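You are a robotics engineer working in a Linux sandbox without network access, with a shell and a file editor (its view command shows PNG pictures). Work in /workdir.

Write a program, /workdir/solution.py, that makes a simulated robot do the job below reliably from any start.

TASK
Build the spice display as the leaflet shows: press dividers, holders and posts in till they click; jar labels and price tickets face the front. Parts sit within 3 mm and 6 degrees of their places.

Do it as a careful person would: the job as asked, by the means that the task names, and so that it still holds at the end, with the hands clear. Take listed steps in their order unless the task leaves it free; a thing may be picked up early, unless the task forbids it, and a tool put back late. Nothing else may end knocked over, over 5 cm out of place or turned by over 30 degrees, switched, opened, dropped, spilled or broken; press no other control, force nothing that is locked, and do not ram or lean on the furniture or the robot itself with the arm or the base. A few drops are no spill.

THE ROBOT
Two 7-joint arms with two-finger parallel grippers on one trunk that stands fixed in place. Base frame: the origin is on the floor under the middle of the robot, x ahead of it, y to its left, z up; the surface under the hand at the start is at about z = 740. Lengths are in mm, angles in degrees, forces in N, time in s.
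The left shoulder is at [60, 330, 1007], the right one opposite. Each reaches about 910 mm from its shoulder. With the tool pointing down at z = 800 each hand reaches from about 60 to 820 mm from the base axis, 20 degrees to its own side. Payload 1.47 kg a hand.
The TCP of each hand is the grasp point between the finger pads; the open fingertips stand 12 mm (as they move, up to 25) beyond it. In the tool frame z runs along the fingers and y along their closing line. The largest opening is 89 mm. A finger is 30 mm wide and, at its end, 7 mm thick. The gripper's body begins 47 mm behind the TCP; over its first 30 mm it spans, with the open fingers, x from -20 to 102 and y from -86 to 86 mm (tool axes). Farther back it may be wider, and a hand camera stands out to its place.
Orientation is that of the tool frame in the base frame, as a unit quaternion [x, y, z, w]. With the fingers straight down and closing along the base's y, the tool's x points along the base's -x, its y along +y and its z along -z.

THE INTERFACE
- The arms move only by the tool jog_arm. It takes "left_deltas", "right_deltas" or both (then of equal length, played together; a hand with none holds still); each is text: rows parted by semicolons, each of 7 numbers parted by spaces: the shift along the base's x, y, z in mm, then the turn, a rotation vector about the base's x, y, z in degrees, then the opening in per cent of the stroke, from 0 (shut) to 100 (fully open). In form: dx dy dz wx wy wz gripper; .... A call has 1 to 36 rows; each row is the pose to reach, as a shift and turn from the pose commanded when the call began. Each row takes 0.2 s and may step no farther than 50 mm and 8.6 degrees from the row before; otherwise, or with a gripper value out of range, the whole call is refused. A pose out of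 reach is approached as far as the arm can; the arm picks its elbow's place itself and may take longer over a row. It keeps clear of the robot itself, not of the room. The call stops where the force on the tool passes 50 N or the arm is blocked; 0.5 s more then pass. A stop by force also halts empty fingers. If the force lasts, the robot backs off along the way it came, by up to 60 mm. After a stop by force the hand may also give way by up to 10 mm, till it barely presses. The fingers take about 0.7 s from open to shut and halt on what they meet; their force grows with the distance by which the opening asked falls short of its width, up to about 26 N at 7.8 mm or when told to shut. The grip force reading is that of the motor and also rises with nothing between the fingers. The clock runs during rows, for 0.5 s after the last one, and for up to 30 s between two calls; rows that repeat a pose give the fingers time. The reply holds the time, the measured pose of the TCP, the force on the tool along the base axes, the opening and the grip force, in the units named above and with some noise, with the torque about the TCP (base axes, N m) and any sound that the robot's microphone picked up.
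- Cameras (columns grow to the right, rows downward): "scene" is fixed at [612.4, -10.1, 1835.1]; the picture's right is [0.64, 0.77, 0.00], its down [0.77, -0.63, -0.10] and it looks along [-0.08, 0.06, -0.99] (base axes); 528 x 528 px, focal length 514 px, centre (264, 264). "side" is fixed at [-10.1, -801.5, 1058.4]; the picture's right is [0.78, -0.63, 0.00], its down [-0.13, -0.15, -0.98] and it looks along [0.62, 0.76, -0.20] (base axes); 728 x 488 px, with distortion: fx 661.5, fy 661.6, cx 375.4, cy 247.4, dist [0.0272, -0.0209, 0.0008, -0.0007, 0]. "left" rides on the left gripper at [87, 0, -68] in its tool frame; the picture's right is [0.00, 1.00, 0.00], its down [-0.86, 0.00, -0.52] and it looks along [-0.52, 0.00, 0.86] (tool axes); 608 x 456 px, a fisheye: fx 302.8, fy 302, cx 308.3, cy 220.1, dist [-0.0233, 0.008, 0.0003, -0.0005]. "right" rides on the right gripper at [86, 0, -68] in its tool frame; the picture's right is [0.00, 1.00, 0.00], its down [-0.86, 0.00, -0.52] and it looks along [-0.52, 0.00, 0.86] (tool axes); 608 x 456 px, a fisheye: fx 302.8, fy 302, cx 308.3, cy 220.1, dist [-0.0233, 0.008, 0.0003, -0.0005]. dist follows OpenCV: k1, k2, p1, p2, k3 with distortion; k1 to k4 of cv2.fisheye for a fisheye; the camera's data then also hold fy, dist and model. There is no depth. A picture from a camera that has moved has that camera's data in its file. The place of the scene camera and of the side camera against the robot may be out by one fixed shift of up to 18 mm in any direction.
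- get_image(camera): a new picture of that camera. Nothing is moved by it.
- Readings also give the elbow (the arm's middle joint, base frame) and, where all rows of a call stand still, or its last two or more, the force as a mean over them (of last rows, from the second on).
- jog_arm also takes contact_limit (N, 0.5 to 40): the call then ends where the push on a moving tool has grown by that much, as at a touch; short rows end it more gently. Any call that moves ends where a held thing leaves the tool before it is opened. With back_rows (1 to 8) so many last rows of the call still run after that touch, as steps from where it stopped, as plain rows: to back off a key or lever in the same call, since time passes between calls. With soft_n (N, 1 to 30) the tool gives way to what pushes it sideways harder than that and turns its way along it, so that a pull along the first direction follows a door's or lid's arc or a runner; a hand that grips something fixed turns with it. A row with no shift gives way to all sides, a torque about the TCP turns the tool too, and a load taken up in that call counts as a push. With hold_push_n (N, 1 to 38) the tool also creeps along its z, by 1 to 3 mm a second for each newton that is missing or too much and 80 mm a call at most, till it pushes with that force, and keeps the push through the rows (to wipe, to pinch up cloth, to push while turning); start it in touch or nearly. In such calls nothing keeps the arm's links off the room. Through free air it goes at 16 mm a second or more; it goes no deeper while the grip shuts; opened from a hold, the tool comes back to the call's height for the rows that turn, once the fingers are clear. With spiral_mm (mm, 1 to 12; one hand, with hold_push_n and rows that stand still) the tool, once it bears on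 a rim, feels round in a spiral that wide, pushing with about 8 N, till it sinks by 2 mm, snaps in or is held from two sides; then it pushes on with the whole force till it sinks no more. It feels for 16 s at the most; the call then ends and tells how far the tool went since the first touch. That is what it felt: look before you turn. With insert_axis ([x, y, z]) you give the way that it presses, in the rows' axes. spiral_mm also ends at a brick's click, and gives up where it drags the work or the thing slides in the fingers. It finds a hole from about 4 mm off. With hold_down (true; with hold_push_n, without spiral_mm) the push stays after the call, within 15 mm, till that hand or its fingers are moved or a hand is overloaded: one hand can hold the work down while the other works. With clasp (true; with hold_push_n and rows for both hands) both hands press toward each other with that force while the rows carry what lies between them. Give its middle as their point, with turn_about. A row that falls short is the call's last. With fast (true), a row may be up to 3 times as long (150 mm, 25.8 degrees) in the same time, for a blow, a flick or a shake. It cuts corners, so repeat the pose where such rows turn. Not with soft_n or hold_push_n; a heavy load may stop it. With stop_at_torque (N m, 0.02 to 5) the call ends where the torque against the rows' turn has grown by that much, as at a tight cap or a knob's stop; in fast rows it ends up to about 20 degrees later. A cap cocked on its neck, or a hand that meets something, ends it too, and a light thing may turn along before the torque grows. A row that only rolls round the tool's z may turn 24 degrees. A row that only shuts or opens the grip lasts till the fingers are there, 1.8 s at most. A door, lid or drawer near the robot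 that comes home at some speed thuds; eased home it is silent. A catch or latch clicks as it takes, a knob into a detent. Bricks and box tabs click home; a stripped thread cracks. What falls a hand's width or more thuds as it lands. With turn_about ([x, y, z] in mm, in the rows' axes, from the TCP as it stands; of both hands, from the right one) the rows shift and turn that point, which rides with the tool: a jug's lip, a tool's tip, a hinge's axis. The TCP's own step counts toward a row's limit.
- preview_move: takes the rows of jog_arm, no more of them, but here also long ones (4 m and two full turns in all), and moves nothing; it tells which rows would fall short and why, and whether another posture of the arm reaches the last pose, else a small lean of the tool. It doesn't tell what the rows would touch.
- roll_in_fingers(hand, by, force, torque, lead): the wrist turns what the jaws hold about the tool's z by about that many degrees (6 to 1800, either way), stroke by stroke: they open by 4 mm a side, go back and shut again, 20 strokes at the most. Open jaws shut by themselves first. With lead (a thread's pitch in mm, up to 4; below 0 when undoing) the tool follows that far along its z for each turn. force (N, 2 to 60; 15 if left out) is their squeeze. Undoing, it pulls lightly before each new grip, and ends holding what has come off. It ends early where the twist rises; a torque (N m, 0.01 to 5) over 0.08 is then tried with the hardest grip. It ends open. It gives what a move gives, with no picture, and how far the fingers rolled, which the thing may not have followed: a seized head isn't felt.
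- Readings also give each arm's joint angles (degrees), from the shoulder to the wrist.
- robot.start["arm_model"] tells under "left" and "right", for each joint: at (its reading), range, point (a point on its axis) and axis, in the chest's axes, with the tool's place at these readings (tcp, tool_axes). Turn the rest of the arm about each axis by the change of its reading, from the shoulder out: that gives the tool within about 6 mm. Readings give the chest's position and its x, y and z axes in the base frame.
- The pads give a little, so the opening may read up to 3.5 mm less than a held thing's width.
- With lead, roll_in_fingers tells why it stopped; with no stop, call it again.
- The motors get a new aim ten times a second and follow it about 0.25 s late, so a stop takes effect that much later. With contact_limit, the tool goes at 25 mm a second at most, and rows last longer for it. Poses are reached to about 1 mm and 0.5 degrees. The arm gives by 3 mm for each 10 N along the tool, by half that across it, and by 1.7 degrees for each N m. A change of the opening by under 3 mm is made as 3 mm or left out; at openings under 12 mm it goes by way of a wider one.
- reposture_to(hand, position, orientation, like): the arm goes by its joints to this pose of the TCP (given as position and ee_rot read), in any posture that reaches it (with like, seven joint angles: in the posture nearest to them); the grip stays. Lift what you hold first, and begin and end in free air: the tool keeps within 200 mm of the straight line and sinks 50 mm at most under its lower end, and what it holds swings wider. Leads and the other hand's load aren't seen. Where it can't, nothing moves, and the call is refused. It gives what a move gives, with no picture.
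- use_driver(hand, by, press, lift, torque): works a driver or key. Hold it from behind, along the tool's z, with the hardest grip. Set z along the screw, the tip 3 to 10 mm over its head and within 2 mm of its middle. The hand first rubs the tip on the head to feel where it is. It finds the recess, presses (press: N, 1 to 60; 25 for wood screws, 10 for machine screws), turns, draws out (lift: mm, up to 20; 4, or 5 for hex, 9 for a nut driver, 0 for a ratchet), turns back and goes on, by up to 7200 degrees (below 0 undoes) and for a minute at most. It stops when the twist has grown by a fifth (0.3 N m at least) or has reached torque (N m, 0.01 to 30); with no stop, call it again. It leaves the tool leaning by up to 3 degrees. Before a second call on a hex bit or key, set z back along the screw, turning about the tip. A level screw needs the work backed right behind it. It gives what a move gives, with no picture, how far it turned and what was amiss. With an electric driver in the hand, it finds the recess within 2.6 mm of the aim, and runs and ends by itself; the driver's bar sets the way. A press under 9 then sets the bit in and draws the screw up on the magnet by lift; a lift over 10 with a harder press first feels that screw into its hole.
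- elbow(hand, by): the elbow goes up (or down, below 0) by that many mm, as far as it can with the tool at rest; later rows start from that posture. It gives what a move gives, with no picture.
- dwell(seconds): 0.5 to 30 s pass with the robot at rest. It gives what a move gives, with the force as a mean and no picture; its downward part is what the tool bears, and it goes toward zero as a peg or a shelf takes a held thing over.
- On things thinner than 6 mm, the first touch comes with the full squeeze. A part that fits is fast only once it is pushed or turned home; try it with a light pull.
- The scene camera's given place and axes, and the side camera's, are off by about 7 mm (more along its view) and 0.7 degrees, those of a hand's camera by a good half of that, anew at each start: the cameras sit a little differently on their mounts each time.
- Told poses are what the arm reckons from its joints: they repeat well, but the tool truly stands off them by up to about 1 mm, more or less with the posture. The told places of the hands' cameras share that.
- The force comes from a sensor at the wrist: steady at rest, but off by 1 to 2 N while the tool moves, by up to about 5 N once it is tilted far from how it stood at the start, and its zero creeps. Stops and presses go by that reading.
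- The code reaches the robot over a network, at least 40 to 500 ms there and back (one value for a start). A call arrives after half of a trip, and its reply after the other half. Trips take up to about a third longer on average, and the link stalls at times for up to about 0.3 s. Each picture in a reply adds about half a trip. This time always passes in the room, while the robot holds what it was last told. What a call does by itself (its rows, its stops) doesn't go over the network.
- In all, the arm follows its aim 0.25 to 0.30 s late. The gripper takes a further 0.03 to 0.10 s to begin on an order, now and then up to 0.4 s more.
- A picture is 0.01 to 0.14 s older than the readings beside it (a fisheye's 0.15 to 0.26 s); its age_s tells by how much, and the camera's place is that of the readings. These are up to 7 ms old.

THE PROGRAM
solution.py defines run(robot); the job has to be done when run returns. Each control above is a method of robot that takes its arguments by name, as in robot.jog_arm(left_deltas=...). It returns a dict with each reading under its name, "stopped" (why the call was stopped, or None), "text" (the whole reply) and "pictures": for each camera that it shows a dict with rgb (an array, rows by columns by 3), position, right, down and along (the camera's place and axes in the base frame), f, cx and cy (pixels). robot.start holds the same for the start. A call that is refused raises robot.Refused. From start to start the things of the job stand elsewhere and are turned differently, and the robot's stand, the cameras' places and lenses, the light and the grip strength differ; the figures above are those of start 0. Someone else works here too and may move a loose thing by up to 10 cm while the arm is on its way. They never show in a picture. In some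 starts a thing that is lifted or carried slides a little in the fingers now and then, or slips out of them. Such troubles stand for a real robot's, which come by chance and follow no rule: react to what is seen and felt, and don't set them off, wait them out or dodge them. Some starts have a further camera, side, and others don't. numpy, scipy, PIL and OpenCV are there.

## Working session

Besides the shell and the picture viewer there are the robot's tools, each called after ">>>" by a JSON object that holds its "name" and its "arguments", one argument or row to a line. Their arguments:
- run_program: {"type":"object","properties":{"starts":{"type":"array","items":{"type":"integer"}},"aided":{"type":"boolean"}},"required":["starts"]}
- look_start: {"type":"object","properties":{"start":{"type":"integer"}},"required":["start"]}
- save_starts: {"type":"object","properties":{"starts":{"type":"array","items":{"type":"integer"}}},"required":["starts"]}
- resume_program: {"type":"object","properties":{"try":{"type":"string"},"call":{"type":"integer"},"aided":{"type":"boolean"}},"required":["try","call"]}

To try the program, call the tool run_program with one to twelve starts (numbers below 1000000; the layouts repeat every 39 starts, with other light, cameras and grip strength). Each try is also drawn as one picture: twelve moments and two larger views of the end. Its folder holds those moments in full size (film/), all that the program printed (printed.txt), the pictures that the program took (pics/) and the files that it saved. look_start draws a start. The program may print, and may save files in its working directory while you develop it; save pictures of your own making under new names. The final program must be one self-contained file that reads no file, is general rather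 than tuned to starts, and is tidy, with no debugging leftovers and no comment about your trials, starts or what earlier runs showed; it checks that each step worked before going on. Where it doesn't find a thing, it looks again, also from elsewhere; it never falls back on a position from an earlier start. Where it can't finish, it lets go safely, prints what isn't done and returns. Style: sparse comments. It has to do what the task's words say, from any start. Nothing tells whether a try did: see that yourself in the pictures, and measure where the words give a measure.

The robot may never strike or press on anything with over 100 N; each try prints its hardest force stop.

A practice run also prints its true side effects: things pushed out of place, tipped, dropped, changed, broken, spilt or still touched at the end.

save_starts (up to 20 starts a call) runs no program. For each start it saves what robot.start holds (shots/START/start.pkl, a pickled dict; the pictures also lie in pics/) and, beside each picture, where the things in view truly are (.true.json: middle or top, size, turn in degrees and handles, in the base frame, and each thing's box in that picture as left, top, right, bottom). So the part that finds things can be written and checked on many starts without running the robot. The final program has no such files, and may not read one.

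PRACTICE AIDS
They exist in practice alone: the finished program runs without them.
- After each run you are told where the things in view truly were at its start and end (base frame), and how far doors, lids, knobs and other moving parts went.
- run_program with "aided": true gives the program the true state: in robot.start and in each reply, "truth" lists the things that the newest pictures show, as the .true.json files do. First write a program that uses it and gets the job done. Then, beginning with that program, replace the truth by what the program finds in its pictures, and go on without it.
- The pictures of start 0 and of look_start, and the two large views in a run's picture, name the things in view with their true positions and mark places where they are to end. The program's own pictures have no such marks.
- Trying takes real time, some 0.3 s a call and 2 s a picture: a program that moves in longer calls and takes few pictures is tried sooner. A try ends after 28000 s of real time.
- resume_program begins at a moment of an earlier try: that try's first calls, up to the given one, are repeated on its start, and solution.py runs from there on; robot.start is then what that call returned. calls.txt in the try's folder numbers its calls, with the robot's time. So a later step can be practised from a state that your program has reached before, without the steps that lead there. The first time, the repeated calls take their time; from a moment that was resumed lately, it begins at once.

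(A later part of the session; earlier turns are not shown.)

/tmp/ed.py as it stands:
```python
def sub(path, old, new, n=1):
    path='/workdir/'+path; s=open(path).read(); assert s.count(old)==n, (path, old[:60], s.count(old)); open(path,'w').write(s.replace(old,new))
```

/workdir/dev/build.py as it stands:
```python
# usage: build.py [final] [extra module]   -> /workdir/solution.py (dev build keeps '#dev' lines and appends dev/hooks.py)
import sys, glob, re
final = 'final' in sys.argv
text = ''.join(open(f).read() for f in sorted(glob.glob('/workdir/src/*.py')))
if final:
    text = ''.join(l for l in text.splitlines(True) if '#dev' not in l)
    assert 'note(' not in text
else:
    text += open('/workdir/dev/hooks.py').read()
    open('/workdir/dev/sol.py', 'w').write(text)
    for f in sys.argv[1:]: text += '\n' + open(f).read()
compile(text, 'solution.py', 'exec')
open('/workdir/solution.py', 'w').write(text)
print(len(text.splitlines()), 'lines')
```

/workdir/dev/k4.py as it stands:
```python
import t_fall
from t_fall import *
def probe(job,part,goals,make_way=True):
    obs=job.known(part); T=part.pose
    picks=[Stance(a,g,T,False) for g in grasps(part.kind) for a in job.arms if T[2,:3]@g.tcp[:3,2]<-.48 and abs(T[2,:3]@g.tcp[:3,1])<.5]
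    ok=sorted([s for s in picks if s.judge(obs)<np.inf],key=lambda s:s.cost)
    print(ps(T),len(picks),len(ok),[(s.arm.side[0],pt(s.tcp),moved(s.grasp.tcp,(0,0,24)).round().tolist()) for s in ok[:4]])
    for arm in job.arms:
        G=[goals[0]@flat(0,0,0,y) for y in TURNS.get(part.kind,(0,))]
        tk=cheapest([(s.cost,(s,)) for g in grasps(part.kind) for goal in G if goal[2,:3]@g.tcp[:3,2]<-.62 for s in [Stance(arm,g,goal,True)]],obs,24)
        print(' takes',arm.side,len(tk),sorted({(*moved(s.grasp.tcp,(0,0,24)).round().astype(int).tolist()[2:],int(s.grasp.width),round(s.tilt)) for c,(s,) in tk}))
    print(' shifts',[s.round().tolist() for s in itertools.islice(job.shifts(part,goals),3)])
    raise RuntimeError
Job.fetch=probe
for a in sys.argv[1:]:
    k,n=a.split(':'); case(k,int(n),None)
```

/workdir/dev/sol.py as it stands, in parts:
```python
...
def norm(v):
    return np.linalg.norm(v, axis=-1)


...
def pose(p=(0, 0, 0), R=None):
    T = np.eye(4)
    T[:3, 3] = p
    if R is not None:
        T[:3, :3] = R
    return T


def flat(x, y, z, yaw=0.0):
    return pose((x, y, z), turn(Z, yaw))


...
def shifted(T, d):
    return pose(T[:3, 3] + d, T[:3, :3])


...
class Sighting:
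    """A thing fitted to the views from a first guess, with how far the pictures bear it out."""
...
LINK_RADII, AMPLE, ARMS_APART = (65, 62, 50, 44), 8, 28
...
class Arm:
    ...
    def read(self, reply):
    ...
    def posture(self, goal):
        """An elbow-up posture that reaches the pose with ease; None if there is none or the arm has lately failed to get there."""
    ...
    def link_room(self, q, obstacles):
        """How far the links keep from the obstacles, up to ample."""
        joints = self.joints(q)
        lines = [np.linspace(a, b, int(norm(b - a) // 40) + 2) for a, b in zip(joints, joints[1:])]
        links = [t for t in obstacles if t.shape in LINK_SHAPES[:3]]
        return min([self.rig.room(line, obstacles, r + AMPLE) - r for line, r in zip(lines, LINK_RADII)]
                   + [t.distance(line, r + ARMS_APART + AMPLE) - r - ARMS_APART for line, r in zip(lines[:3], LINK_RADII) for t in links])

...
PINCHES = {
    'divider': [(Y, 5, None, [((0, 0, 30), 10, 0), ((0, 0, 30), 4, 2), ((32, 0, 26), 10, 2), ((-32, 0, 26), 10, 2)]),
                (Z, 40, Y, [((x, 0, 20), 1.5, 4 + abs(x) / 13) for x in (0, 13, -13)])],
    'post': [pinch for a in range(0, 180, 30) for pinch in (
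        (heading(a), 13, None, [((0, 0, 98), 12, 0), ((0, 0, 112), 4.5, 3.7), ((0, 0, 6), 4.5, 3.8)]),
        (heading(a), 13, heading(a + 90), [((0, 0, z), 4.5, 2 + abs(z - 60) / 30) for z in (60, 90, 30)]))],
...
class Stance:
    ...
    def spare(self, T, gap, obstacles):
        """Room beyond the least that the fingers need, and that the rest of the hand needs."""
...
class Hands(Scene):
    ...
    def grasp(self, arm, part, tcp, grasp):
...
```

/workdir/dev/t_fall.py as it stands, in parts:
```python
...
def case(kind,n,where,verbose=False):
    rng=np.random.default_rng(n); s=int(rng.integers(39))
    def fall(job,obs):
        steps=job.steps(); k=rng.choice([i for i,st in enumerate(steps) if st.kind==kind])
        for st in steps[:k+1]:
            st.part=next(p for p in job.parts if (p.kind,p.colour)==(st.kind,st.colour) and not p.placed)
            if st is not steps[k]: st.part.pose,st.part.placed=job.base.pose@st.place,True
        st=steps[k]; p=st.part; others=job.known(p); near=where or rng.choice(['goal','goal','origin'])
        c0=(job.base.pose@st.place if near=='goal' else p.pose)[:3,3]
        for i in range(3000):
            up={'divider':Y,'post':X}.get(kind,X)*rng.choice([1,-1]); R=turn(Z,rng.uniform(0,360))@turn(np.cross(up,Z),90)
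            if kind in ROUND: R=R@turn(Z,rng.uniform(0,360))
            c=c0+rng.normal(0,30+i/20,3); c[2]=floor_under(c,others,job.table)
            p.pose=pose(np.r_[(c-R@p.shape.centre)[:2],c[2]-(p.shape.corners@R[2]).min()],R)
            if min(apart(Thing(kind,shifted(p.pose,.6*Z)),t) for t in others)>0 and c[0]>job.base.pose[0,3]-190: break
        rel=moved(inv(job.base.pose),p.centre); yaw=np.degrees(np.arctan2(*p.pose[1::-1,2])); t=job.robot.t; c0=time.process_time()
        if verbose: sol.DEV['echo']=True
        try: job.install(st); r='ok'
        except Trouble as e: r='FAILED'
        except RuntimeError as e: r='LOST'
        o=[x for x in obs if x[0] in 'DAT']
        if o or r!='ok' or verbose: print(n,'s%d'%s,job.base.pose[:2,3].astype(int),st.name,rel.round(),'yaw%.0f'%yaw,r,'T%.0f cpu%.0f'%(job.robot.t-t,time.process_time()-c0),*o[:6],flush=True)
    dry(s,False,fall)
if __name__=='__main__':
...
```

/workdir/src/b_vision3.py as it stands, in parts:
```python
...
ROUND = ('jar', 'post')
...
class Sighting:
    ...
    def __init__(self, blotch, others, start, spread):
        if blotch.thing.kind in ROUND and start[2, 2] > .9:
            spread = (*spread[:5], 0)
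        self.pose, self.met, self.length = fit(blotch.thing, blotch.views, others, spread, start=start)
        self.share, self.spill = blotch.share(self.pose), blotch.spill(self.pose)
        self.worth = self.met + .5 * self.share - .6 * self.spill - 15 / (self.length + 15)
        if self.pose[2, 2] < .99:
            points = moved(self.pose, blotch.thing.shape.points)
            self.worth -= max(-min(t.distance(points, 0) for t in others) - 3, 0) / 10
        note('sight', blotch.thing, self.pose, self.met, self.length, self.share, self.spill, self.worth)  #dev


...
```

>>> {"name": "run_program", "arguments": {
  "starts": [40,46,52,57,61,65,70,76]
}}

```text
start 40: the program ran to its end; ended at 1210 s after 492 calls; force stops 0; side effects: none; picture: runs/019_start40/film.png
truly, at the start (base frame, mm): header sign middle [664.0, -240.0, 779.0], turned -90.0 degrees; red price ticket middle [498.0, 280.0, 770.0], turned -90.0 degrees; chilli flake jar middle [698.0, 360.0, 794.0], turned -76.0 degrees; chilli flake jar middle [598.0, 440.0, 794.0], turned -112.0 degrees; yellow price ticket middle [498.0, 440.0, 770.0], turned -90.0 degrees; five spice jar middle [698.0, 280.0, 794.0], turned -82.0 degrees; five spice jar middle [598.0, 360.0, 794.0], turned -65.0 degrees; green price ticket middle [498.0, 360.0, 770.0], turned -90.0 degrees; green pepper jar middle [698.0, 440.0, 794.0], turned -100.0 degrees; green pepper jar middle [598.0, 280.0, 794.0], turned -107.0 degrees; lane divider middle [518.0, -162.0, 768.0], turned -90.0 degrees; lane divider middle [518.0, -214.0, 768.0], turned -90.0 degrees; lane divider middle [518.0, -266.0, 768.0], turned -90.0 degrees; lane divider middle [518.0, -318.0, 768.0], turned -90.0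 degrees; ticket holder middle [613.0, -158.0, 758.0], turned -90.0 degrees; ticket holder middle [689.0, -384.0, 746.0], turned -18.0 degrees
truly, at the end (base frame, mm): header sign middle [686.0, 61.0, 901.0], turned -90.0 degrees; red price ticket middle [549.0, 118.0, 780.0], turned -90.0 degrees; chilli flake jar middle [587.0, 118.0, 800.0], turned -90.0 degrees; chilli flake jar middle [639.0, 118.0, 800.0], turned -91.0 degrees; yellow price ticket middle [549.0, 60.0, 780.0], turned -90.0 degrees; five spice jar middle [588.0, 60.0, 800.0], turned -91.0 degrees; five spice jar middle [639.0, 61.0, 800.0], turned -90.0 degrees; green price ticket middle [549.0, 3.0, 780.0], turned -90.0 degrees; green pepper jar middle [588.0, 2.0, 800.0], turned -90.0 degrees; green pepper jar middle [640.0, 3.0, 800.0], turned -89.0 degrees; lane divider middle [610.0, 147.0, 774.0], turned -90.0 degrees; lane divider middle [610.0, 89.0, 774.0], turned -90.0 degrees; lane divider middle [610.0, 31.0, 774.0], turned -90.0 degrees; lane divider middle [610.0, -27.0, 774.0], turned -90.0 degrees; ticket holder middle [548.0, 119.0, 764.0], turned -90.0 degrees; ticket holder middle [548.0, 2.0, 764.0], turned 90.0 degrees
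The display is built.

start 46: the program ran to its end; ended at 1160 s after 454 calls; force stops 0; side effects: none; picture: runs/019_start46/film.png
truly, at the start (base frame, mm): header sign middle [619.0, -186.0, 779.0], turned 77.0 degrees; red price ticket middle [448.0, 280.0, 770.0], turned -90.0 degrees; chilli flake jar middle [648.0, 360.0, 794.0], turned -76.0 degrees; chilli flake jar middle [548.0, 440.0, 794.0], turned -112.0 degrees; yellow price ticket middle [448.0, 440.0, 770.0], turned -90.0 degrees; five spice jar middle [648.0, 280.0, 794.0], turned -82.0 degrees; five spice jar middle [548.0, 360.0, 794.0], turned -65.0 degrees; green price ticket middle [448.0, 360.0, 770.0], turned -90.0 degrees; green pepper jar middle [648.0, 440.0, 794.0], turned -100.0 degrees; green pepper jar middle [548.0, 280.0, 794.0], turned -107.0 degrees; lane divider middle [468.0, -162.0, 768.0], turned -90.0 degrees; lane divider middle [468.0, -214.0, 768.0], turned -90.0 degrees; lane divider middle [468.0, -266.0, 768.0], turned -90.0 degrees; lane divider middle [468.0, -318.0, 768.0], turned -90.0 degrees; ticket holder middle [563.0, -158.0, 758.0], turned -90.0 degrees; ticket holder middle [563.0, -240.0, 758.0], turned -90.0 degrees
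truly, at the end (base frame, mm): header sign middle [636.0, 60.0, 901.0], turned 90.0 degrees; red price ticket middle [499.0, 119.0, 780.0], turned -90.0 degrees; chilli flake jar middle [589.0, 119.0, 800.0], turned -90.0 degrees; chilli flake jar middle [537.0, 119.0, 800.0], turned -90.0 degrees; yellow price ticket middle [499.0, 60.0, 780.0], turned -90.0 degrees; five spice jar middle [537.0, 61.0, 800.0], turned -90.0 degrees; five spice jar middle [589.0, 61.0, 800.0], turned -90.0 degrees; green price ticket middle [498.0, 3.0, 780.0], turned -90.0 degrees; green pepper jar middle [537.0, 3.0, 800.0], turned -89.0 degrees; green pepper jar middle [589.0, 3.0, 800.0], turned -89.0 degrees; lane divider middle [560.0, 147.0, 774.0], turned -90.0 degrees; lane divider middle [560.0, 89.0, 774.0], turned -90.0 degrees; lane divider middle [560.0, 31.0, 774.0], turned -90.0 degrees; lane divider middle [560.0, -27.0, 774.0], turned -90.0 degrees; ticket holder middle [498.0, 61.0, 764.0], turned -90.0 degrees; ticket holder middle [498.0, 3.0, 764.0], turned -90.0 degrees
The display is built.

start 52: the program ran to its end; ended at 1143 s after 447 calls; force stops 0; side effects: none; picture: runs/019_start52/film.png
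truly, at the start (base frame, mm): header sign middle [664.0, -240.0, 779.0], turned -90.0 degrees; red price ticket middle [498.0, 280.0, 770.0], turned -90.0 degrees; chilli flake jar middle [698.0, 360.0, 794.0], turned -76.0 degrees; chilli flake jar middle [598.0, 440.0, 794.0], turned -112.0 degrees; yellow price ticket middle [498.0, 440.0, 770.0], turned -90.0 degrees; five spice jar middle [698.0, 280.0, 794.0], turned -82.0 degrees; five spice jar middle [598.0, 360.0, 794.0], turned -65.0 degrees; green price ticket middle [498.0, 360.0, 770.0], turned -90.0 degrees; green pepper jar middle [698.0, 440.0, 794.0], turned -100.0 degrees; green pepper jar middle [598.0, 280.0, 794.0], turned -107.0 degrees; lane divider middle [518.0, -162.0, 768.0], turned -90.0 degrees; lane divider middle [518.0, -214.0, 768.0], turned -90.0 degrees; lane divider middle [518.0, -266.0, 768.0], turned -90.0 degrees; lane divider middle [518.0, -318.0, 768.0], turned -90.0 degrees; ticket holder middle [613.0, -158.0, 758.0], turned -90.0 degrees; ticket holder middle [613.0, -240.0, 758.0], turned -90.0 degrees
truly, at the end (base frame, mm): header sign middle [686.0, 61.0, 901.0], turned -90.0 degrees; red price ticket middle [549.0, 119.0, 780.0], turned -90.0 degrees; chilli flake jar middle [639.0, 119.0, 800.0], turned -91.0 degrees; chilli flake jar middle [587.0, 119.0, 800.0], turned -91.0 degrees; yellow price ticket middle [549.0, 62.0, 780.0], turned -90.0 degrees; five spice jar middle [587.0, 60.0, 800.0], turned -91.0 degrees; five spice jar middle [639.0, 61.0, 800.0], turned -91.0 degrees; green price ticket middle [549.0, 2.0, 780.0], turned -90.0 degrees; green pepper jar middle [587.0, 2.0, 800.0], turned -91.0 degrees; green pepper jar middle [640.0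, 2.0, 800.0], turned -89.0 degrees; lane divider middle [610.0, 147.0, 774.0], turned -90.0 degrees; lane divider middle [610.0, 89.0, 774.0], turned -90.0 degrees; lane divider middle [610.0, 31.0, 774.0], turned -90.0 degrees; lane divider middle [610.0, -27.0, 774.0], turned -90.0 degrees; ticket holder middle [548.0, 61.0, 765.0], turned -90.0 degrees; ticket holder middle [548.0, 119.0, 764.0], turned -90.0 degrees
The display is built.

start 57: the program ran to its end; ended at 1129 s after 441 calls; force stops 0; side effects: none; picture: runs/019_start57/film.png
truly, at the start (base frame, mm): header sign middle [597.0, -354.0, 779.0], turned -87.0 degrees; red price ticket middle [448.0, 180.0, 770.0], turned -90.0 degrees; chilli flake jar middle [648.0, 260.0, 794.0], turned -76.0 degrees; chilli flake jar middle [548.0, 340.0, 794.0], turned -112.0 degrees; yellow price ticket middle [448.0, 340.0, 770.0], turned -90.0 degrees; five spice jar middle [648.0, 180.0, 794.0], turned -82.0 degrees; five spice jar middle [548.0, 260.0, 794.0], turned -65.0 degrees; green price ticket middle [448.0, 260.0, 770.0], turned -90.0 degrees; green pepper jar middle [648.0, 340.0, 794.0], turned -100.0 degrees; green pepper jar middle [548.0, 180.0, 794.0], turned -107.0 degrees; lane divider middle [468.0, -262.0, 768.0], turned -90.0 degrees; lane divider middle [468.0, -314.0, 768.0], turned -90.0 degrees; lane divider middle [468.0, -366.0, 768.0], turned -90.0 degrees; lane divider middle [468.0, -418.0, 768.0], turned -90.0 degrees; ticket holder middle [563.0, -258.0, 758.0], turned -90.0 degrees; ticket holder middle [563.0, -340.0, 758.0], turned -90.0 degrees
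truly, at the end (base frame, mm): header sign middle [636.0, -39.0, 901.0], turned -90.0 degrees; red price ticket middle [499.0, 18.0, 780.0], turned -90.0 degrees; chilli flake jar middle [589.0, 18.0, 800.0], turned -90.0 degrees; chilli flake jar middle [537.0, 18.0, 800.0], turned -92.0 degrees; yellow price ticket middle [498.0, -40.0, 780.0], turned -91.0 degrees; five spice jar middle [537.0, -40.0, 800.0], turned -92.0 degrees; five spice jar middle [589.0, -40.0, 800.0], turned -91.0 degrees; green price ticket middle [499.0, -98.0, 780.0], turned -90.0 degrees; green pepper jar middle [538.0, -98.0, 800.0], turned -91.0 degrees; green pepper jar middle [589.0, -98.0, 800.0], turned -91.0 degrees; lane divider middle [560.0, 47.0, 774.0], turned -90.0 degrees; lane divider middle [560.0, -11.0, 774.0], turned -90.0 degrees; lane divider middle [560.0, -69.0, 774.0], turned -90.0 degrees; lane divider middle [560.0, -127.0, 774.0], turned -90.0 degrees; ticket holder middle [498.0, 18.0, 764.0], turned -90.0 degrees; ticket holder middle [498.0, -39.0, 764.0], turned -90.0 degrees
The display is built.

start 61: the program ran to its end; ended at 1306 s after 482 calls; force stops 0; side effects: none; picture: runs/019_start61/film.png
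truly, at the start (base frame, mm): header sign middle [564.0, -290.0, 779.0], turned -90.0 degrees; red price ticket middle [398.0, 230.0, 770.0], turned -90.0 degrees; chilli flake jar middle [598.0, 310.0, 794.0], turned -76.0 degrees; chilli flake jar middle [498.0, 390.0, 794.0], turned -112.0 degrees; yellow price ticket middle [398.0, 390.0, 770.0], turned -90.0 degrees; five spice jar middle [598.0, 230.0, 794.0], turned -82.0 degrees; five spice jar middle [498.0, 310.0, 794.0], turned -65.0 degrees; green price ticket middle [398.0, 310.0, 770.0], turned -90.0 degrees; green pepper jar middle [598.0, 390.0, 794.0], turned -100.0 degrees; green pepper jar middle [498.0, 230.0, 794.0], turned -107.0 degrees; lane divider middle [418.0, -212.0, 768.0], turned -90.0 degrees; lane divider middle [418.0, -264.0, 768.0], turned -90.0 degrees; lane divider middle [418.0, -316.0, 768.0], turned -90.0 degrees; lane divider middle [418.0, -368.0, 768.0], turned -90.0 degrees; ticket holder middle [513.0, -208.0, 758.0], turned -90.0 degrees; ticket holder middle [513.0, -290.0, 758.0], turned -90.0 degrees
truly, at the end (base frame, mm): header sign middle [586.0, 10.0, 901.0], turned -90.0 degrees; red price ticket middle [448.0, 68.0, 780.0], turned -90.0 degrees; chilli flake jar middle [539.0, 68.0, 800.0], turned -90.0 degrees; chilli flake jar middle [488.0, 68.0, 800.0], turned -88.0 degrees; yellow price ticket middle [449.0, 10.0, 780.0], turned -90.0 degrees; five spice jar middle [488.0, 11.0, 800.0], turned -91.0 degrees; five spice jar middle [539.0, 10.0, 800.0], turned -90.0 degrees; green price ticket middle [449.0, -48.0, 780.0], turned -90.0 degrees; green pepper jar middle [487.0, -47.0, 800.0], turned -89.0 degrees; green pepper jar middle [540.0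, -47.0, 800.0], turned -89.0 degrees; lane divider middle [510.0, 97.0, 774.0], turned -90.0 degrees; lane divider middle [510.0, 39.0, 774.0], turned -90.0 degrees; lane divider middle [510.0, -19.0, 774.0], turned -90.0 degrees; lane divider middle [510.0, -77.0, 774.0], turned -90.0 degrees; ticket holder middle [448.0, 11.0, 764.0], turned -90.0 degrees; ticket holder middle [448.0, 69.0, 764.0], turned -90.0 degrees
The display is built.

start 65: the program ran to its end; ended at 1122 s after 426 calls; force stops 0; side effects: none; picture: runs/019_start65/film.png
truly, at the start (base frame, mm): header sign middle [534.0, -528.0, 767.0], turned 0.0 degrees; red price ticket middle [357.0, 119.0, 770.0], turned -85.0 degrees; chilli flake jar middle [549.0, 216.0, 794.0], turned -71.0 degrees; chilli flake jar middle [443.0, 287.0, 794.0], turned -107.0 degrees; yellow price ticket middle [343.0, 278.0, 770.0], turned -85.0 degrees; five spice jar middle [556.0, 136.0, 794.0], turned -77.0 degrees; five spice jar middle [450.0, 207.0, 794.0], turned -60.0 degrees; green price ticket middle [350.0, 199.0, 770.0], turned -85.0 degrees; green pepper jar middle [556.0, 293.0, 794.0], turned 136.0 degrees; green pepper jar middle [464.0, 134.0, 794.0], turned -2.0 degrees; lane divider middle [368.0, -312.0, 768.0], turned -90.0 degrees; lane divider middle [368.0, -364.0, 768.0], turned -90.0 degrees; lane divider middle [368.0, -416.0, 768.0], turned -90.0 degrees; lane divider middle [368.0, -468.0, 768.0], turned -90.0 degrees; ticket holder middle [463.0, -308.0, 758.0], turned -90.0 degrees; ticket holder middle [463.0, -390.0, 758.0], turned -90.0 degrees
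truly, at the end (base frame, mm): header sign middle [537.0, -90.0, 901.0], turned 90.0 degrees; red price ticket middle [398.0, -32.0, 780.0], turned -90.0 degrees; chilli flake jar middle [489.0, -32.0, 800.0], turned -90.0 degrees; chilli flake jar middle [437.0, -32.0, 800.0], turned -90.0 degrees; yellow price ticket middle [398.0, -90.0, 780.0], turned -90.0 degrees; five spice jar middle [438.0, -90.0, 800.0], turned -91.0 degrees; five spice jar middle [489.0, -90.0, 800.0], turned -89.0 degrees; green price ticket middle [398.0, -148.0, 780.0], turned -90.0 degrees; green pepper jar middle [438.0, -148.0, 800.0], turned -90.0 degrees; green pepper jar middle [490.0, -147.0, 800.0], turned -89.0 degrees; lane divider middle [460.0, -3.0, 774.0], turned -90.0 degrees; lane divider middle [460.0, -61.0, 774.0], turned -90.0 degrees; lane divider middle [460.0, -119.0, 774.0], turned -90.0 degrees; lane divider middle [460.0, -177.0, 774.0], turned -90.0 degrees; ticket holder middle [398.0, -31.0, 764.0], turned -90.0 degrees; ticket holder middle [398.0, -89.0, 764.0], turned -90.0 degrees
The display is built.

start 70: the program ran to its end; ended at 1312 s after 482 calls; force stops 0; side effects: none; picture: runs/019_start70/film.png
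truly, at the start (base frame, mm): header sign middle [564.0, -140.0, 779.0], turned -90.0 degrees; red price ticket middle [405.0, 370.0, 770.0], turned -85.0 degrees; chilli flake jar middle [597.0, 468.0, 794.0], turned -71.0 degrees; chilli flake jar middle [490.0, 538.0, 794.0], turned -107.0 degrees; yellow price ticket middle [391.0, 530.0, 770.0], turned -85.0 degrees; five spice jar middle [604.0, 388.0, 794.0], turned -77.0 degrees; five spice jar middle [497.0, 459.0, 794.0], turned -60.0 degrees; green price ticket middle [398.0, 450.0, 770.0], turned -85.0 degrees; green pepper jar middle [590.0, 547.0, 794.0], turned -95.0 degrees; green pepper jar middle [498.0, 387.0, 794.0], turned -167.0 degrees; lane divider middle [418.0, -62.0, 768.0], turned -90.0 degrees; lane divider middle [418.0, -114.0, 768.0], turned -90.0 degrees; lane divider middle [418.0, -166.0, 768.0], turned -90.0 degrees; lane divider middle [418.0, -218.0, 768.0], turned -90.0 degrees; ticket holder middle [513.0, -58.0, 758.0], turned -90.0 degrees; ticket holder middle [624.0, -288.0, 746.0], turned 175.0 degrees
truly, at the end (base frame, mm): header sign middle [587.0, 160.0, 901.0], turned -90.0 degrees; red price ticket middle [449.0, 219.0, 780.0], turned -90.0 degrees; chilli flake jar middle [539.0, 218.0, 800.0], turned -90.0 degrees; chilli flake jar middle [487.0, 219.0, 800.0], turned -91.0 degrees; yellow price ticket middle [448.0, 160.0, 780.0], turned -90.0 degrees; five spice jar middle [487.0, 160.0, 800.0], turned -90.0 degrees; five spice jar middle [539.0, 160.0, 800.0], turned -90.0 degrees; green price ticket middle [448.0, 102.0, 780.0], turned -90.0 degrees; green pepper jar middle [540.0, 102.0, 800.0], turned -90.0 degrees; green pepper jar middle [487.0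, 102.0, 800.0], turned -91.0 degrees; lane divider middle [510.0, 247.0, 774.0], turned -90.0 degrees; lane divider middle [510.0, 189.0, 774.0], turned -90.0 degrees; lane divider middle [510.0, 131.0, 774.0], turned -90.0 degrees; lane divider middle [510.0, 73.0, 774.0], turned -90.0 degrees; ticket holder middle [448.0, 219.0, 764.0], turned -90.0 degrees; ticket holder middle [448.0, 160.0, 764.0], turned -90.0 degrees
The display is built.

start 76: the program ran to its end; ended at 1129 s after 456 calls; force stops 0; side effects: none; picture: runs/019_start76/film.png
truly, at the start (base frame, mm): header sign middle [523.0, -383.0, 767.0], turned 9.0 degrees; red price ticket middle [398.0, 280.0, 770.0], turned -90.0 degrees; chilli flake jar middle [598.0, 360.0, 794.0], turned -76.0 degrees; chilli flake jar middle [498.0, 440.0, 794.0], turned -112.0 degrees; yellow price ticket middle [398.0, 440.0, 770.0], turned -90.0 degrees; five spice jar middle [598.0, 280.0, 794.0], turned -82.0 degrees; five spice jar middle [498.0, 360.0, 794.0], turned -65.0 degrees; green price ticket middle [398.0, 360.0, 770.0], turned -90.0 degrees; green pepper jar middle [598.0, 440.0, 794.0], turned -100.0 degrees; green pepper jar middle [498.0, 280.0, 794.0], turned -107.0 degrees; lane divider middle [418.0, -162.0, 768.0], turned -90.0 degrees; lane divider middle [418.0, -214.0, 768.0], turned -90.0 degrees; lane divider middle [418.0, -266.0, 768.0], turned -90.0 degrees; lane divider middle [418.0, -318.0, 768.0], turned -90.0 degrees; ticket holder middle [513.0, -158.0, 758.0], turned -90.0 degrees; ticket holder middle [513.0, -240.0, 758.0], turned -90.0 degrees
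truly, at the end (base frame, mm): header sign middle [586.0, 61.0, 901.0], turned 90.0 degrees; red price ticket middle [448.0, 118.0, 780.0], turned -90.0 degrees; chilli flake jar middle [539.0, 119.0, 800.0], turned -91.0 degrees; chilli flake jar middle [487.0, 118.0, 800.0], turned -91.0 degrees; yellow price ticket middle [448.0, 60.0, 780.0], turned -90.0 degrees; five spice jar middle [487.0, 60.0, 800.0], turned -90.0 degrees; five spice jar middle [539.0, 60.0, 800.0], turned -91.0 degrees; green price ticket middle [449.0, 2.0, 780.0], turned -90.0 degrees; green pepper jar middle [488.0, 2.0, 800.0], turned -90.0 degrees; green pepper jar middle [539.0, 3.0, 800.0], turned -90.0 degrees; lane divider middle [510.0, 147.0, 774.0], turned -90.0 degrees; lane divider middle [510.0, 89.0, 774.0], turned -90.0 degrees; lane divider middle [510.0, 31.0, 774.0], turned -90.0 degrees; lane divider middle [510.0, -27.0, 774.0], turned -90.0 degrees; ticket holder middle [448.0, 119.0, 764.0], turned -90.0 degrees; ticket holder middle [448.0, 61.0, 764.0], turned -90.0 degrees
The display is built.
```

```bash
cd /workdir; cp solution.py dev/good_019_dev.py; ls runs/019_start46 | grep -v pkl; for d in runs/019_*; do echo == $d; grep -E '^(TROUBLE|SKIP|aside|drag|gone|audit|END)' $d/log.txt | cut -c1-110; awk '$1=="STEP"{s=1; st=$2" "$3} s&&$1=="best"{print "  best in",st":",$2,$3,$(NF>9?8:7), $9}' $d/log.txt | cut -c1-80| head -6; done
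```

```text
calls.txt
film
film.png
log.txt
pics
printed.txt
solution.py
== runs/019_start40
TROUBLE the green ticket slipped out of the fingers
TROUBLE the yellow jar is off its place
END 1210.2 491 139.29 1548.33
  best in green ticket: green ticket t0.0) 1.15
== runs/019_start46
aside sign (437.6 -261.2 751.7 y-0.1 t0.0)
END 1160.1 453 135.38 1510.36
== runs/019_start52
gone yellow ticket (498.4 440.0 752.0 y-0.3 t0.1)
TROUBLE the green jar has turned in the fingers
END 1142.6 446 128.87 1498.23
  best in red ticket: yellow ticket t90.0) 0.25
== runs/019_start57
aside sign (437.7 -339.6 751.5 y-0.1 t0.0)
gone yellow ticket (447.6 340.1 751.7 y-0.2 t0.0)
END 1129.1 440 128.75 1451.27
  best in red ticket: yellow ticket  
== runs/019_start61
TROUBLE the green jar slipped out of the fingers
END 1305.5 481 143.22 1584.0
  best in front green: green jar t100.4) 1.15
== runs/019_start65
gone yellow ticket (343.7 278.5 752.4 y5.1 t0.1)
END 1121.5 425 130.91 1439.28
  best in red ticket: yellow ticket t0.0) 0.5
== runs/019_start70
TROUBLE the yellow jar slipped out of the fingers
END 1311.8 481 155.3 1643.9
  best in holder 2: holder (576.7 t89.9) [42]
  best in front yellow: yellow jar t0.1) 1.23
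== runs/019_start76
END 1128.8 455 126.89 1474.65
```

View /workdir/runs/019_start46/film.png

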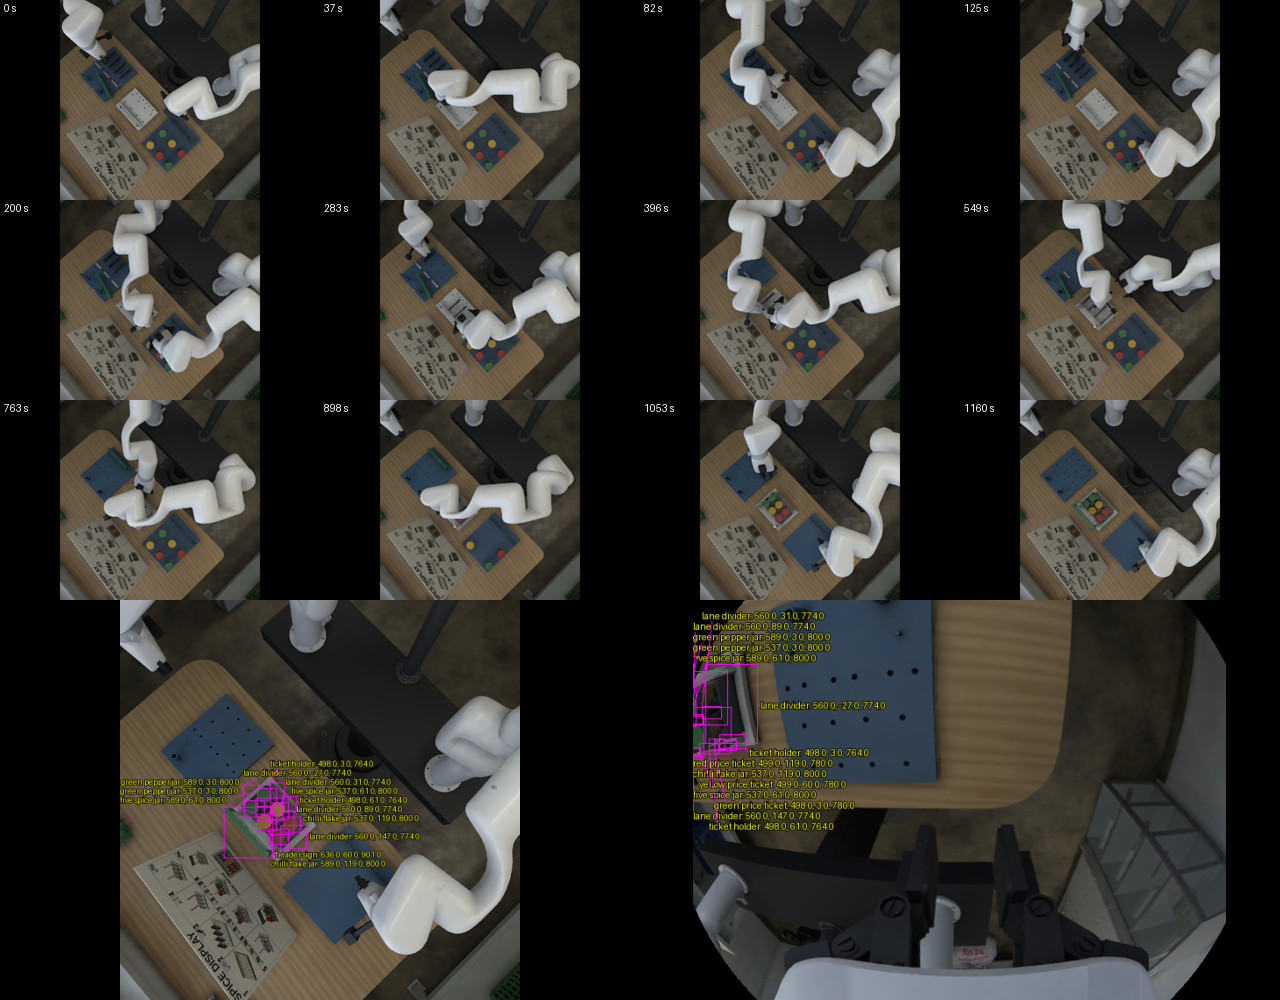

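```bash
cd /workdir/dev && sed -i "s/^    dry(s,False,fall)/    sol.STEP_LIMIT=260; dry(s,False,fall)/" t_fall.py && (timeout 560 python3 t_fall.py post 0 14 > /tmp/f1.txt 2>&1 &) ; timeout 560 python3 t_fall.py post 14 30 > /tmp/f2.txt 2>&1; sleep 45; cat /tmp/f1.txt /tmp/f2.txt | grep -v '^Not done' | cut -c1-200
```

```text
0 s33 [618  60] post 2 [123. -40. -11.] yaw82 LOST T52 cpu14 DRAG DRAG DRAG TROUBLE(there is no way to grip the post)
1 s18 [568 -40] post 2 [ 117. -359.    1.] yaw104 ok T266 cpu51 DRAG DRAG DRAG DRAG DRAG DRAG
3 s31 [518 160] post 1 [75. 69.  7.] yaw84 ok T109 cpu14 ASIDE-post
4 s28 [618  10] post 2 [ 109. -311.    0.] yaw-46 ok T84 cpu8 ASIDE-post
7 s36 [618 110] post 2 [  95. -364.    0.] yaw-81 ok T122 cpu14 ASIDE-post
8 s28 [618  10] post 1 [110.  63. -12.] yaw-79 ok T265 cpu53 DRAG DRAG DRAG DRAG DRAG DRAG
10 s30 [568  10] post 2 [121. -46. -11.] yaw100 ok T270 cpu72 DRAG DRAG DRAG DRAG DRAG DRAG
12 s23 [568  10] post 1 [ 117. -274.    0.] yaw87 LOST T0 cpu18 TROUBLE(there is no way to grip the post)
13 s34 [568 110] post 2 [ 134. -367.  -12.] yaw91 ok T269 cpu49 DRAG DRAG DRAG DRAG DRAG DRAG
post done 323s
14 s5 [618  10] post 2 [ 71. -95.   6.] yaw-95 ok T56 cpu58 ASIDE-sign
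17 s28 [618  10] post 2 [ 100. -107.  -12.] yaw59 ok T267 cpu35 DRAG DRAG DRAG DRAG DRAG DRAG
18 s34 [568 110] post 1 [128. 108. -12.] yaw101 ok T86 cpu8 DRAG
19 s22 [518  10] post 1 [112.  64. -11.] yaw-108 ok T268 cpu50 DRAG DRAG DRAG DRAG DRAG DRAG
20 s34 [568 110] post 1 [ 81. 135. -11.] yaw155 ok T270 cpu46 DRAG DRAG DRAG DRAG DRAG DRAG
24 s14 [618  60] post 1 [ 113. -293.    1.] yaw-129 ok T265 cpu144 DRAG DRAG DRAG DRAG DRAG DRAG
25 s19 [618  60] post 1 [ 114. -271.    0.] yaw-139 ok T86 cpu7 DRAG
26 s33 [618  60] post 1 [139.  21. -11.] yaw98 ok T268 cpu49 DRAG DRAG DRAG DRAG DRAG DRAG
28 s25 [618 -40] post 2 [ 77. -52.   6.] yaw-84 ok T81 cpu46 DRAG ASIDE-sign
post done 469s
```

```bash
cd /workdir/dev && python3 - <<'EOF'
s=open('k4.py').read()
s=s.replace("    for arm in job.arms:\n","""    from collections import Counter
    why=Counter()
    for s in picks:
        if s.tilt>31: continue
        near=obs; r='reach' if norm(s.tcp[:3,3]-247*s.tcp[:3,2]-s.arm.shoulder)>725 else 'imposs' if not s.grasp.possible else None
        if not r:
            bad=[t.kind for t in obs if s.spare(s.tcp,s.grasp.width+1,[t])<0]
            q=s.arm.posture(s.tcp); q2=s.arm.posture(shifted(s.tcp,90*s.way))
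            r=','.join(bad) or ('posture' if q is None or q2 is None else 'links' if s.arm.link_room(q,obs)<AMPLE else 'ok' if s.extra<np.inf else 'gap')
        why[r]+=1
    print(' ',dict(why))
    for arm in []:
""")
open('k4.py','w').write(s)
EOF
python3 k4.py post:19 post:20 post:26 post:3 post:13 post:24 | cut -c1-330
```

```text
(649.0 132.2 746.5 y-87.9 t90.0) 528 0 []
  {'jar,jar,jar,jar,jar,jar,sign,divider,divider,divider,divider,post,holder,holder,holder,ticket,ticket,ticket,base,parts mat,jar mat,leaflet': 164, 'reach': 28}
 shifts [[-0.0, -90.0, 0.0], [-0.0, -120.0, 0.0], [-0.0, -30.0, 0.0]]
19 s22 [518  10] post 1 [112.  64. -11.] yaw-108 LOST T0 cpu3
(705.0 219.5 746.5 y46.7 t90.0) 528 0 []
  {'jar,jar,jar,jar,jar,jar,sign,divider,divider,divider,divider,post,holder,holder,holder,ticket,ticket,ticket,base,parts mat,jar mat,leaflet': 104, 'reach': 88}
 shifts [[-30.0, 0.0, 0.0]]
20 s34 [568 110] post 1 [ 81. 135. -11.] yaw155 LOST T0 cpu1
(766.1 20.3 746.5 y170.4 t90.0) 528 0 []
  {'jar,jar,jar,jar,jar,jar,sign,divider,divider,divider,divider,post,holder,holder,holder,ticket,ticket,ticket,base,parts mat,jar mat,leaflet': 62, 'reach': 130}
 shifts [[0.0, 60.0, 0.0], [-30.0, 0.0, 0.0], [-21.0, 21.0, 0.0]]
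26 s33 [618  60] post 1 [139.  21. -11.] yaw98 LOST T0 cpu2
(586.8 168.3 764.5 y-54.6 t90.0) 528 1 [('l', '(601.9 284.7 784.0 y84 t18)', [-3.0, 2.0, 111.0])]
  {'jar,base': 8, 'reach': 70, 'base': 48, 'jar,divider,base': 3, 'divider,base': 55, 'divider,divider,base': 6, 'jar': 1, 'ok': 1}
 shifts [[30.0, 0.0, 0.0], [21.0, 21.0, 0.0], [21.0, -21.0, 0.0]]
3 s31 [518 160] post 1 [75. 69.  7.] yaw84 LOST T0 cpu14
(703.3 -318.3 746.5 y51.9 t90.0) 528 0 []
  {'reach': 144, 'jar,jar,jar,jar,jar,jar,sign,divider,divider,divider,divider,post,holder,holder,holder,ticket,ticket,ticket,base,parts mat,jar mat,leaflet': 48}
 shifts [[30.0, 0.0, 0.0], [21.0, -21.0, 0.0], [21.0, 21.0, 0.0]]
13 s34 [568 110] post 2 [ 134. -367.  -12.] yaw91 LOST T0 cpu2
(769.3 -185.4 758.5 y29.5 t90.0) 528 0 []
  {'reach': 182, 'jar,jar,jar,jar,jar,jar,sign,divider,divider,divider,divider,post,holder,holder,holder,ticket,ticket,ticket,base,parts mat,jar mat,leaflet': 8, 'post,parts mat': 13, 'sign,post,parts mat': 37, 'post': 2, 'sign,parts mat': 8, 'parts mat': 12, 'gap': 2}
 shifts [[21.0, 21.0, 0.0], [42.0, 42.0, 0.0], [21.0, 21.0, 0.0]]
24 s14 [618  60] post 1 [ 113. -293.    1.] yaw-129 LOST T0 cpu4
```

```bash
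cd /workdir && cat > /tmp/e4.py <<'EOF'
import sys; sys.path.insert(0,'/tmp')
from ed import sub
sub('src/b_vision3.py',"""        self.share, self.spill = blotch""","""        if blotch.thing.kind == 'post' and self.pose[2, 2] < .99:
            self.pose = self.pose @ flat(0, 0, 0, np.degrees(np.arctan2(*self.pose[2, 1::-1])))
        self.share, self.spill = blotch""")
sub('dev/t_fall.py',"if kind in ROUND: R=","if kind=='jar': R=")
EOF
python3 /tmp/e4.py && python3 dev/build.py && cd dev && (timeout 560 python3 t_fall.py post 0 14 > /tmp/f1.txt 2>&1 &) ; cd /workdir/dev; timeout 560 python3 t_fall.py post 14 30 > /tmp/f2.txt 2>&1; sleep 15; cat /tmp/f1.txt /tmp/f2.txt | grep -v '^Not done' | cut -c1-200
```

```text
2346 lines
1 s18 [568 -40] post 2 [  70. -363.    1.] yaw-86 ok T85 cpu7 ASIDE-sign
23 s1 [618  60] post 2 [ 108. -103.  -11.] yaw-89 ok T80 cpu11 ASIDE-post
29 s36 [618 110] post 1 [ 17. 146. -11.] yaw-10 ok T77 cpu7 ASIDE-jar
post done 73s
```

```bash
cd /workdir/dev; cat /tmp/f1.txt | cut -c1-200; (timeout 500 python3 t_fall.py post 30 80 > /tmp/f1.txt 2>&1 &) ; timeout 330 python3 t_fall.py jar 0 30 > /tmp/f2.txt 2>&1; timeout 200 python3 t_fall.py sign 0 15 >> /tmp/f2.txt 2>&1; cat /tmp/f1.txt /tmp/f2.txt | grep -v '^Not done' | cut -c1-200
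```

```text
1 s18 [568 -40] post 2 [  70. -363.    1.] yaw-86 ok T85 cpu7 ASIDE-sign
34 s2 [668 -40] post 1 [82. 99.  7.] yaw87 ok T55 cpu9 ASIDE-jar
38 s9 [618 160] post 1 [72. 88.  7.] yaw79 ok T54 cpu29 ASIDE-jar
39 s38 [568 110] post 2 [ 99. -93. -11.] yaw-87 ok T89 cpu10 ASIDE-post
46 s19 [618  60] post 2 [ 71. -64.   7.] yaw-81 ok T55 cpu13 ASIDE-sign
51 s14 [618  60] post 2 [ 136. -370.  -11.] yaw-88 ok T81 cpu10 DRAG
55 s37 [518  60] post 2 [ 142. -397.  -11.] yaw79 ok T87 cpu9 ASIDE-sign
57 s2 [668 -40] post 2 [ 114. -338.    1.] yaw-6 ok T81 cpu11 ASIDE-sign
58 s19 [618  60] post 1 [ 64. 124. -11.] yaw-4 ok T85 cpu9 ASIDE-post
67 s30 [568  10] post 1 [ 57. 123. -11.] yaw5 ok T118 cpu11 ASIDE-post
70 s25 [618 -40] post 1 [114.  46. -11.] yaw77 ok T94 cpu11 ASIDE-post
73 s31 [518 160] post 1 [  73. -198.    1.] yaw-17 ok T80 cpu13 ASIDE-sign
post done 436s
2 s32 [618 110] back red jar [126.  36.   5.] yaw121 LOST T1 cpu16 TROUBLE(the left arm has no free way) TROUBLE(there is no way to grip the red jar)
8 s28 [618  10] back red jar [138.  24.   5.] yaw86 LOST T0 cpu10 TROUBLE(there is no way to grip the red jar)
12 s23 [568  10] back red jar [ 79. 315.  17.] yaw-37 ok T83 cpu35 ASIDE-jar
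13 s34 [568 110] front green jar [ 20. 232.  17.] yaw-68 ok T97 cpu32 ASIDE-jar TROUBLE(the right arm has no free way) ASIDE-jar
15 s36 [618 110] front red jar [ -8. 364.  17.] yaw124 ok T58 cpu10 ASIDE-jar
17 s28 [618  10] front green jar [84.  3. 23.] yaw87 LOST T0 cpu13 TROUBLE(there is no way to grip the green jar)
18 s34 [568 110] back green jar [134. -92.   5.] yaw55 ok T90 cpu12 DRAG
19 s22 [518  10] back green jar [  27. -148.    5.] yaw165 ok T106 cpu16 ASIDE-jar
1 s18 [568 -40] sign [124.  45.  -9.] yaw-176 LOST T0 cpu5 TROUBLE(there is no way to grip the sign)
3 s31 [518 160] sign [115.  16.  -9.] yaw1 ok T265 cpu40 DRAG DRAG DRAG DRAG DRAG DRAG
6 s17 [568  10] sign [129. -18.  -9.] yaw175 ok T94 cpu7 DRAG
7 s36 [618 110] sign [125.  -5.  -9.] yaw8 LOST T0 cpu2 TROUBLE(there is no way to grip the sign)
11 s5 [618  10] sign [128. -45.  -9.] yaw173 LOST T0 cpu2 TROUBLE(there is no way to grip the sign)
12 s23 [568  10] sign [119.  33.  -9.] yaw4 ok T272 cpu24 DRAG DRAG DRAG DRAG DRAG DRAG
sign done 162s
```

```bash
cd /workdir && cat > dev/x_cfg.py <<'EOF'

SEED, STEP_LIMIT, RUN_LIMIT = 7, 450, 1900
DROPS = lambda kind, R: int(R.random() < {'divider': .4, 'post': .8, 'holder': .35, 'ticket': .7, 'jar': .4, 'sign': .6}[kind])
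KEEP = lambda s: s.kind not in ('jar', 'sign')
EOF
python3 dev/build.py dev/x_cfg.py dev/x_drop.py; cat dev/ev.sh
```

```text
2394 lines
#!/bin/bash
# ev.sh NNN: events of steps with drops
for d in ../runs/$1_*; do echo "== $(basename $d)"; awk '/^STEP/{if(show)printf "%s\n",buf; buf=$0; sub(/ [0-9.]+ [0-9]+ [0-9.]+ [0-9.]+$/,"",buf); buf="["substr(buf,6)"]"; show=0; next}
/^DROP/{show=1; buf=buf" DROP"$(NF-6)"/"$(NF-5)$(NF-4)" "$(NF-3)" "$(NF-2)")"} /^found/{buf=buf" found"$(NF-5)" "$(NF-4)" "$(NF-3)" "$(NF-1)$NF}
/^TROUBLE/{show=1; x=$0; sub(/TROUBLE (the |there is )?/,"",x); if(x!~/slipped/||buf!~/DROP[^;]*$/)buf=buf" !"substr(x,1,46); buf=buf";"} /^SKIP/{buf=buf" SKIP"} /^(aside|drag)/{buf=buf" "$1} /^plan/{if(show)buf=buf" P"} /^seat/{buf=buf (($0~/True/)?" OK":" miss")} END{if(show)print buf}' $d/log.txt; done
```

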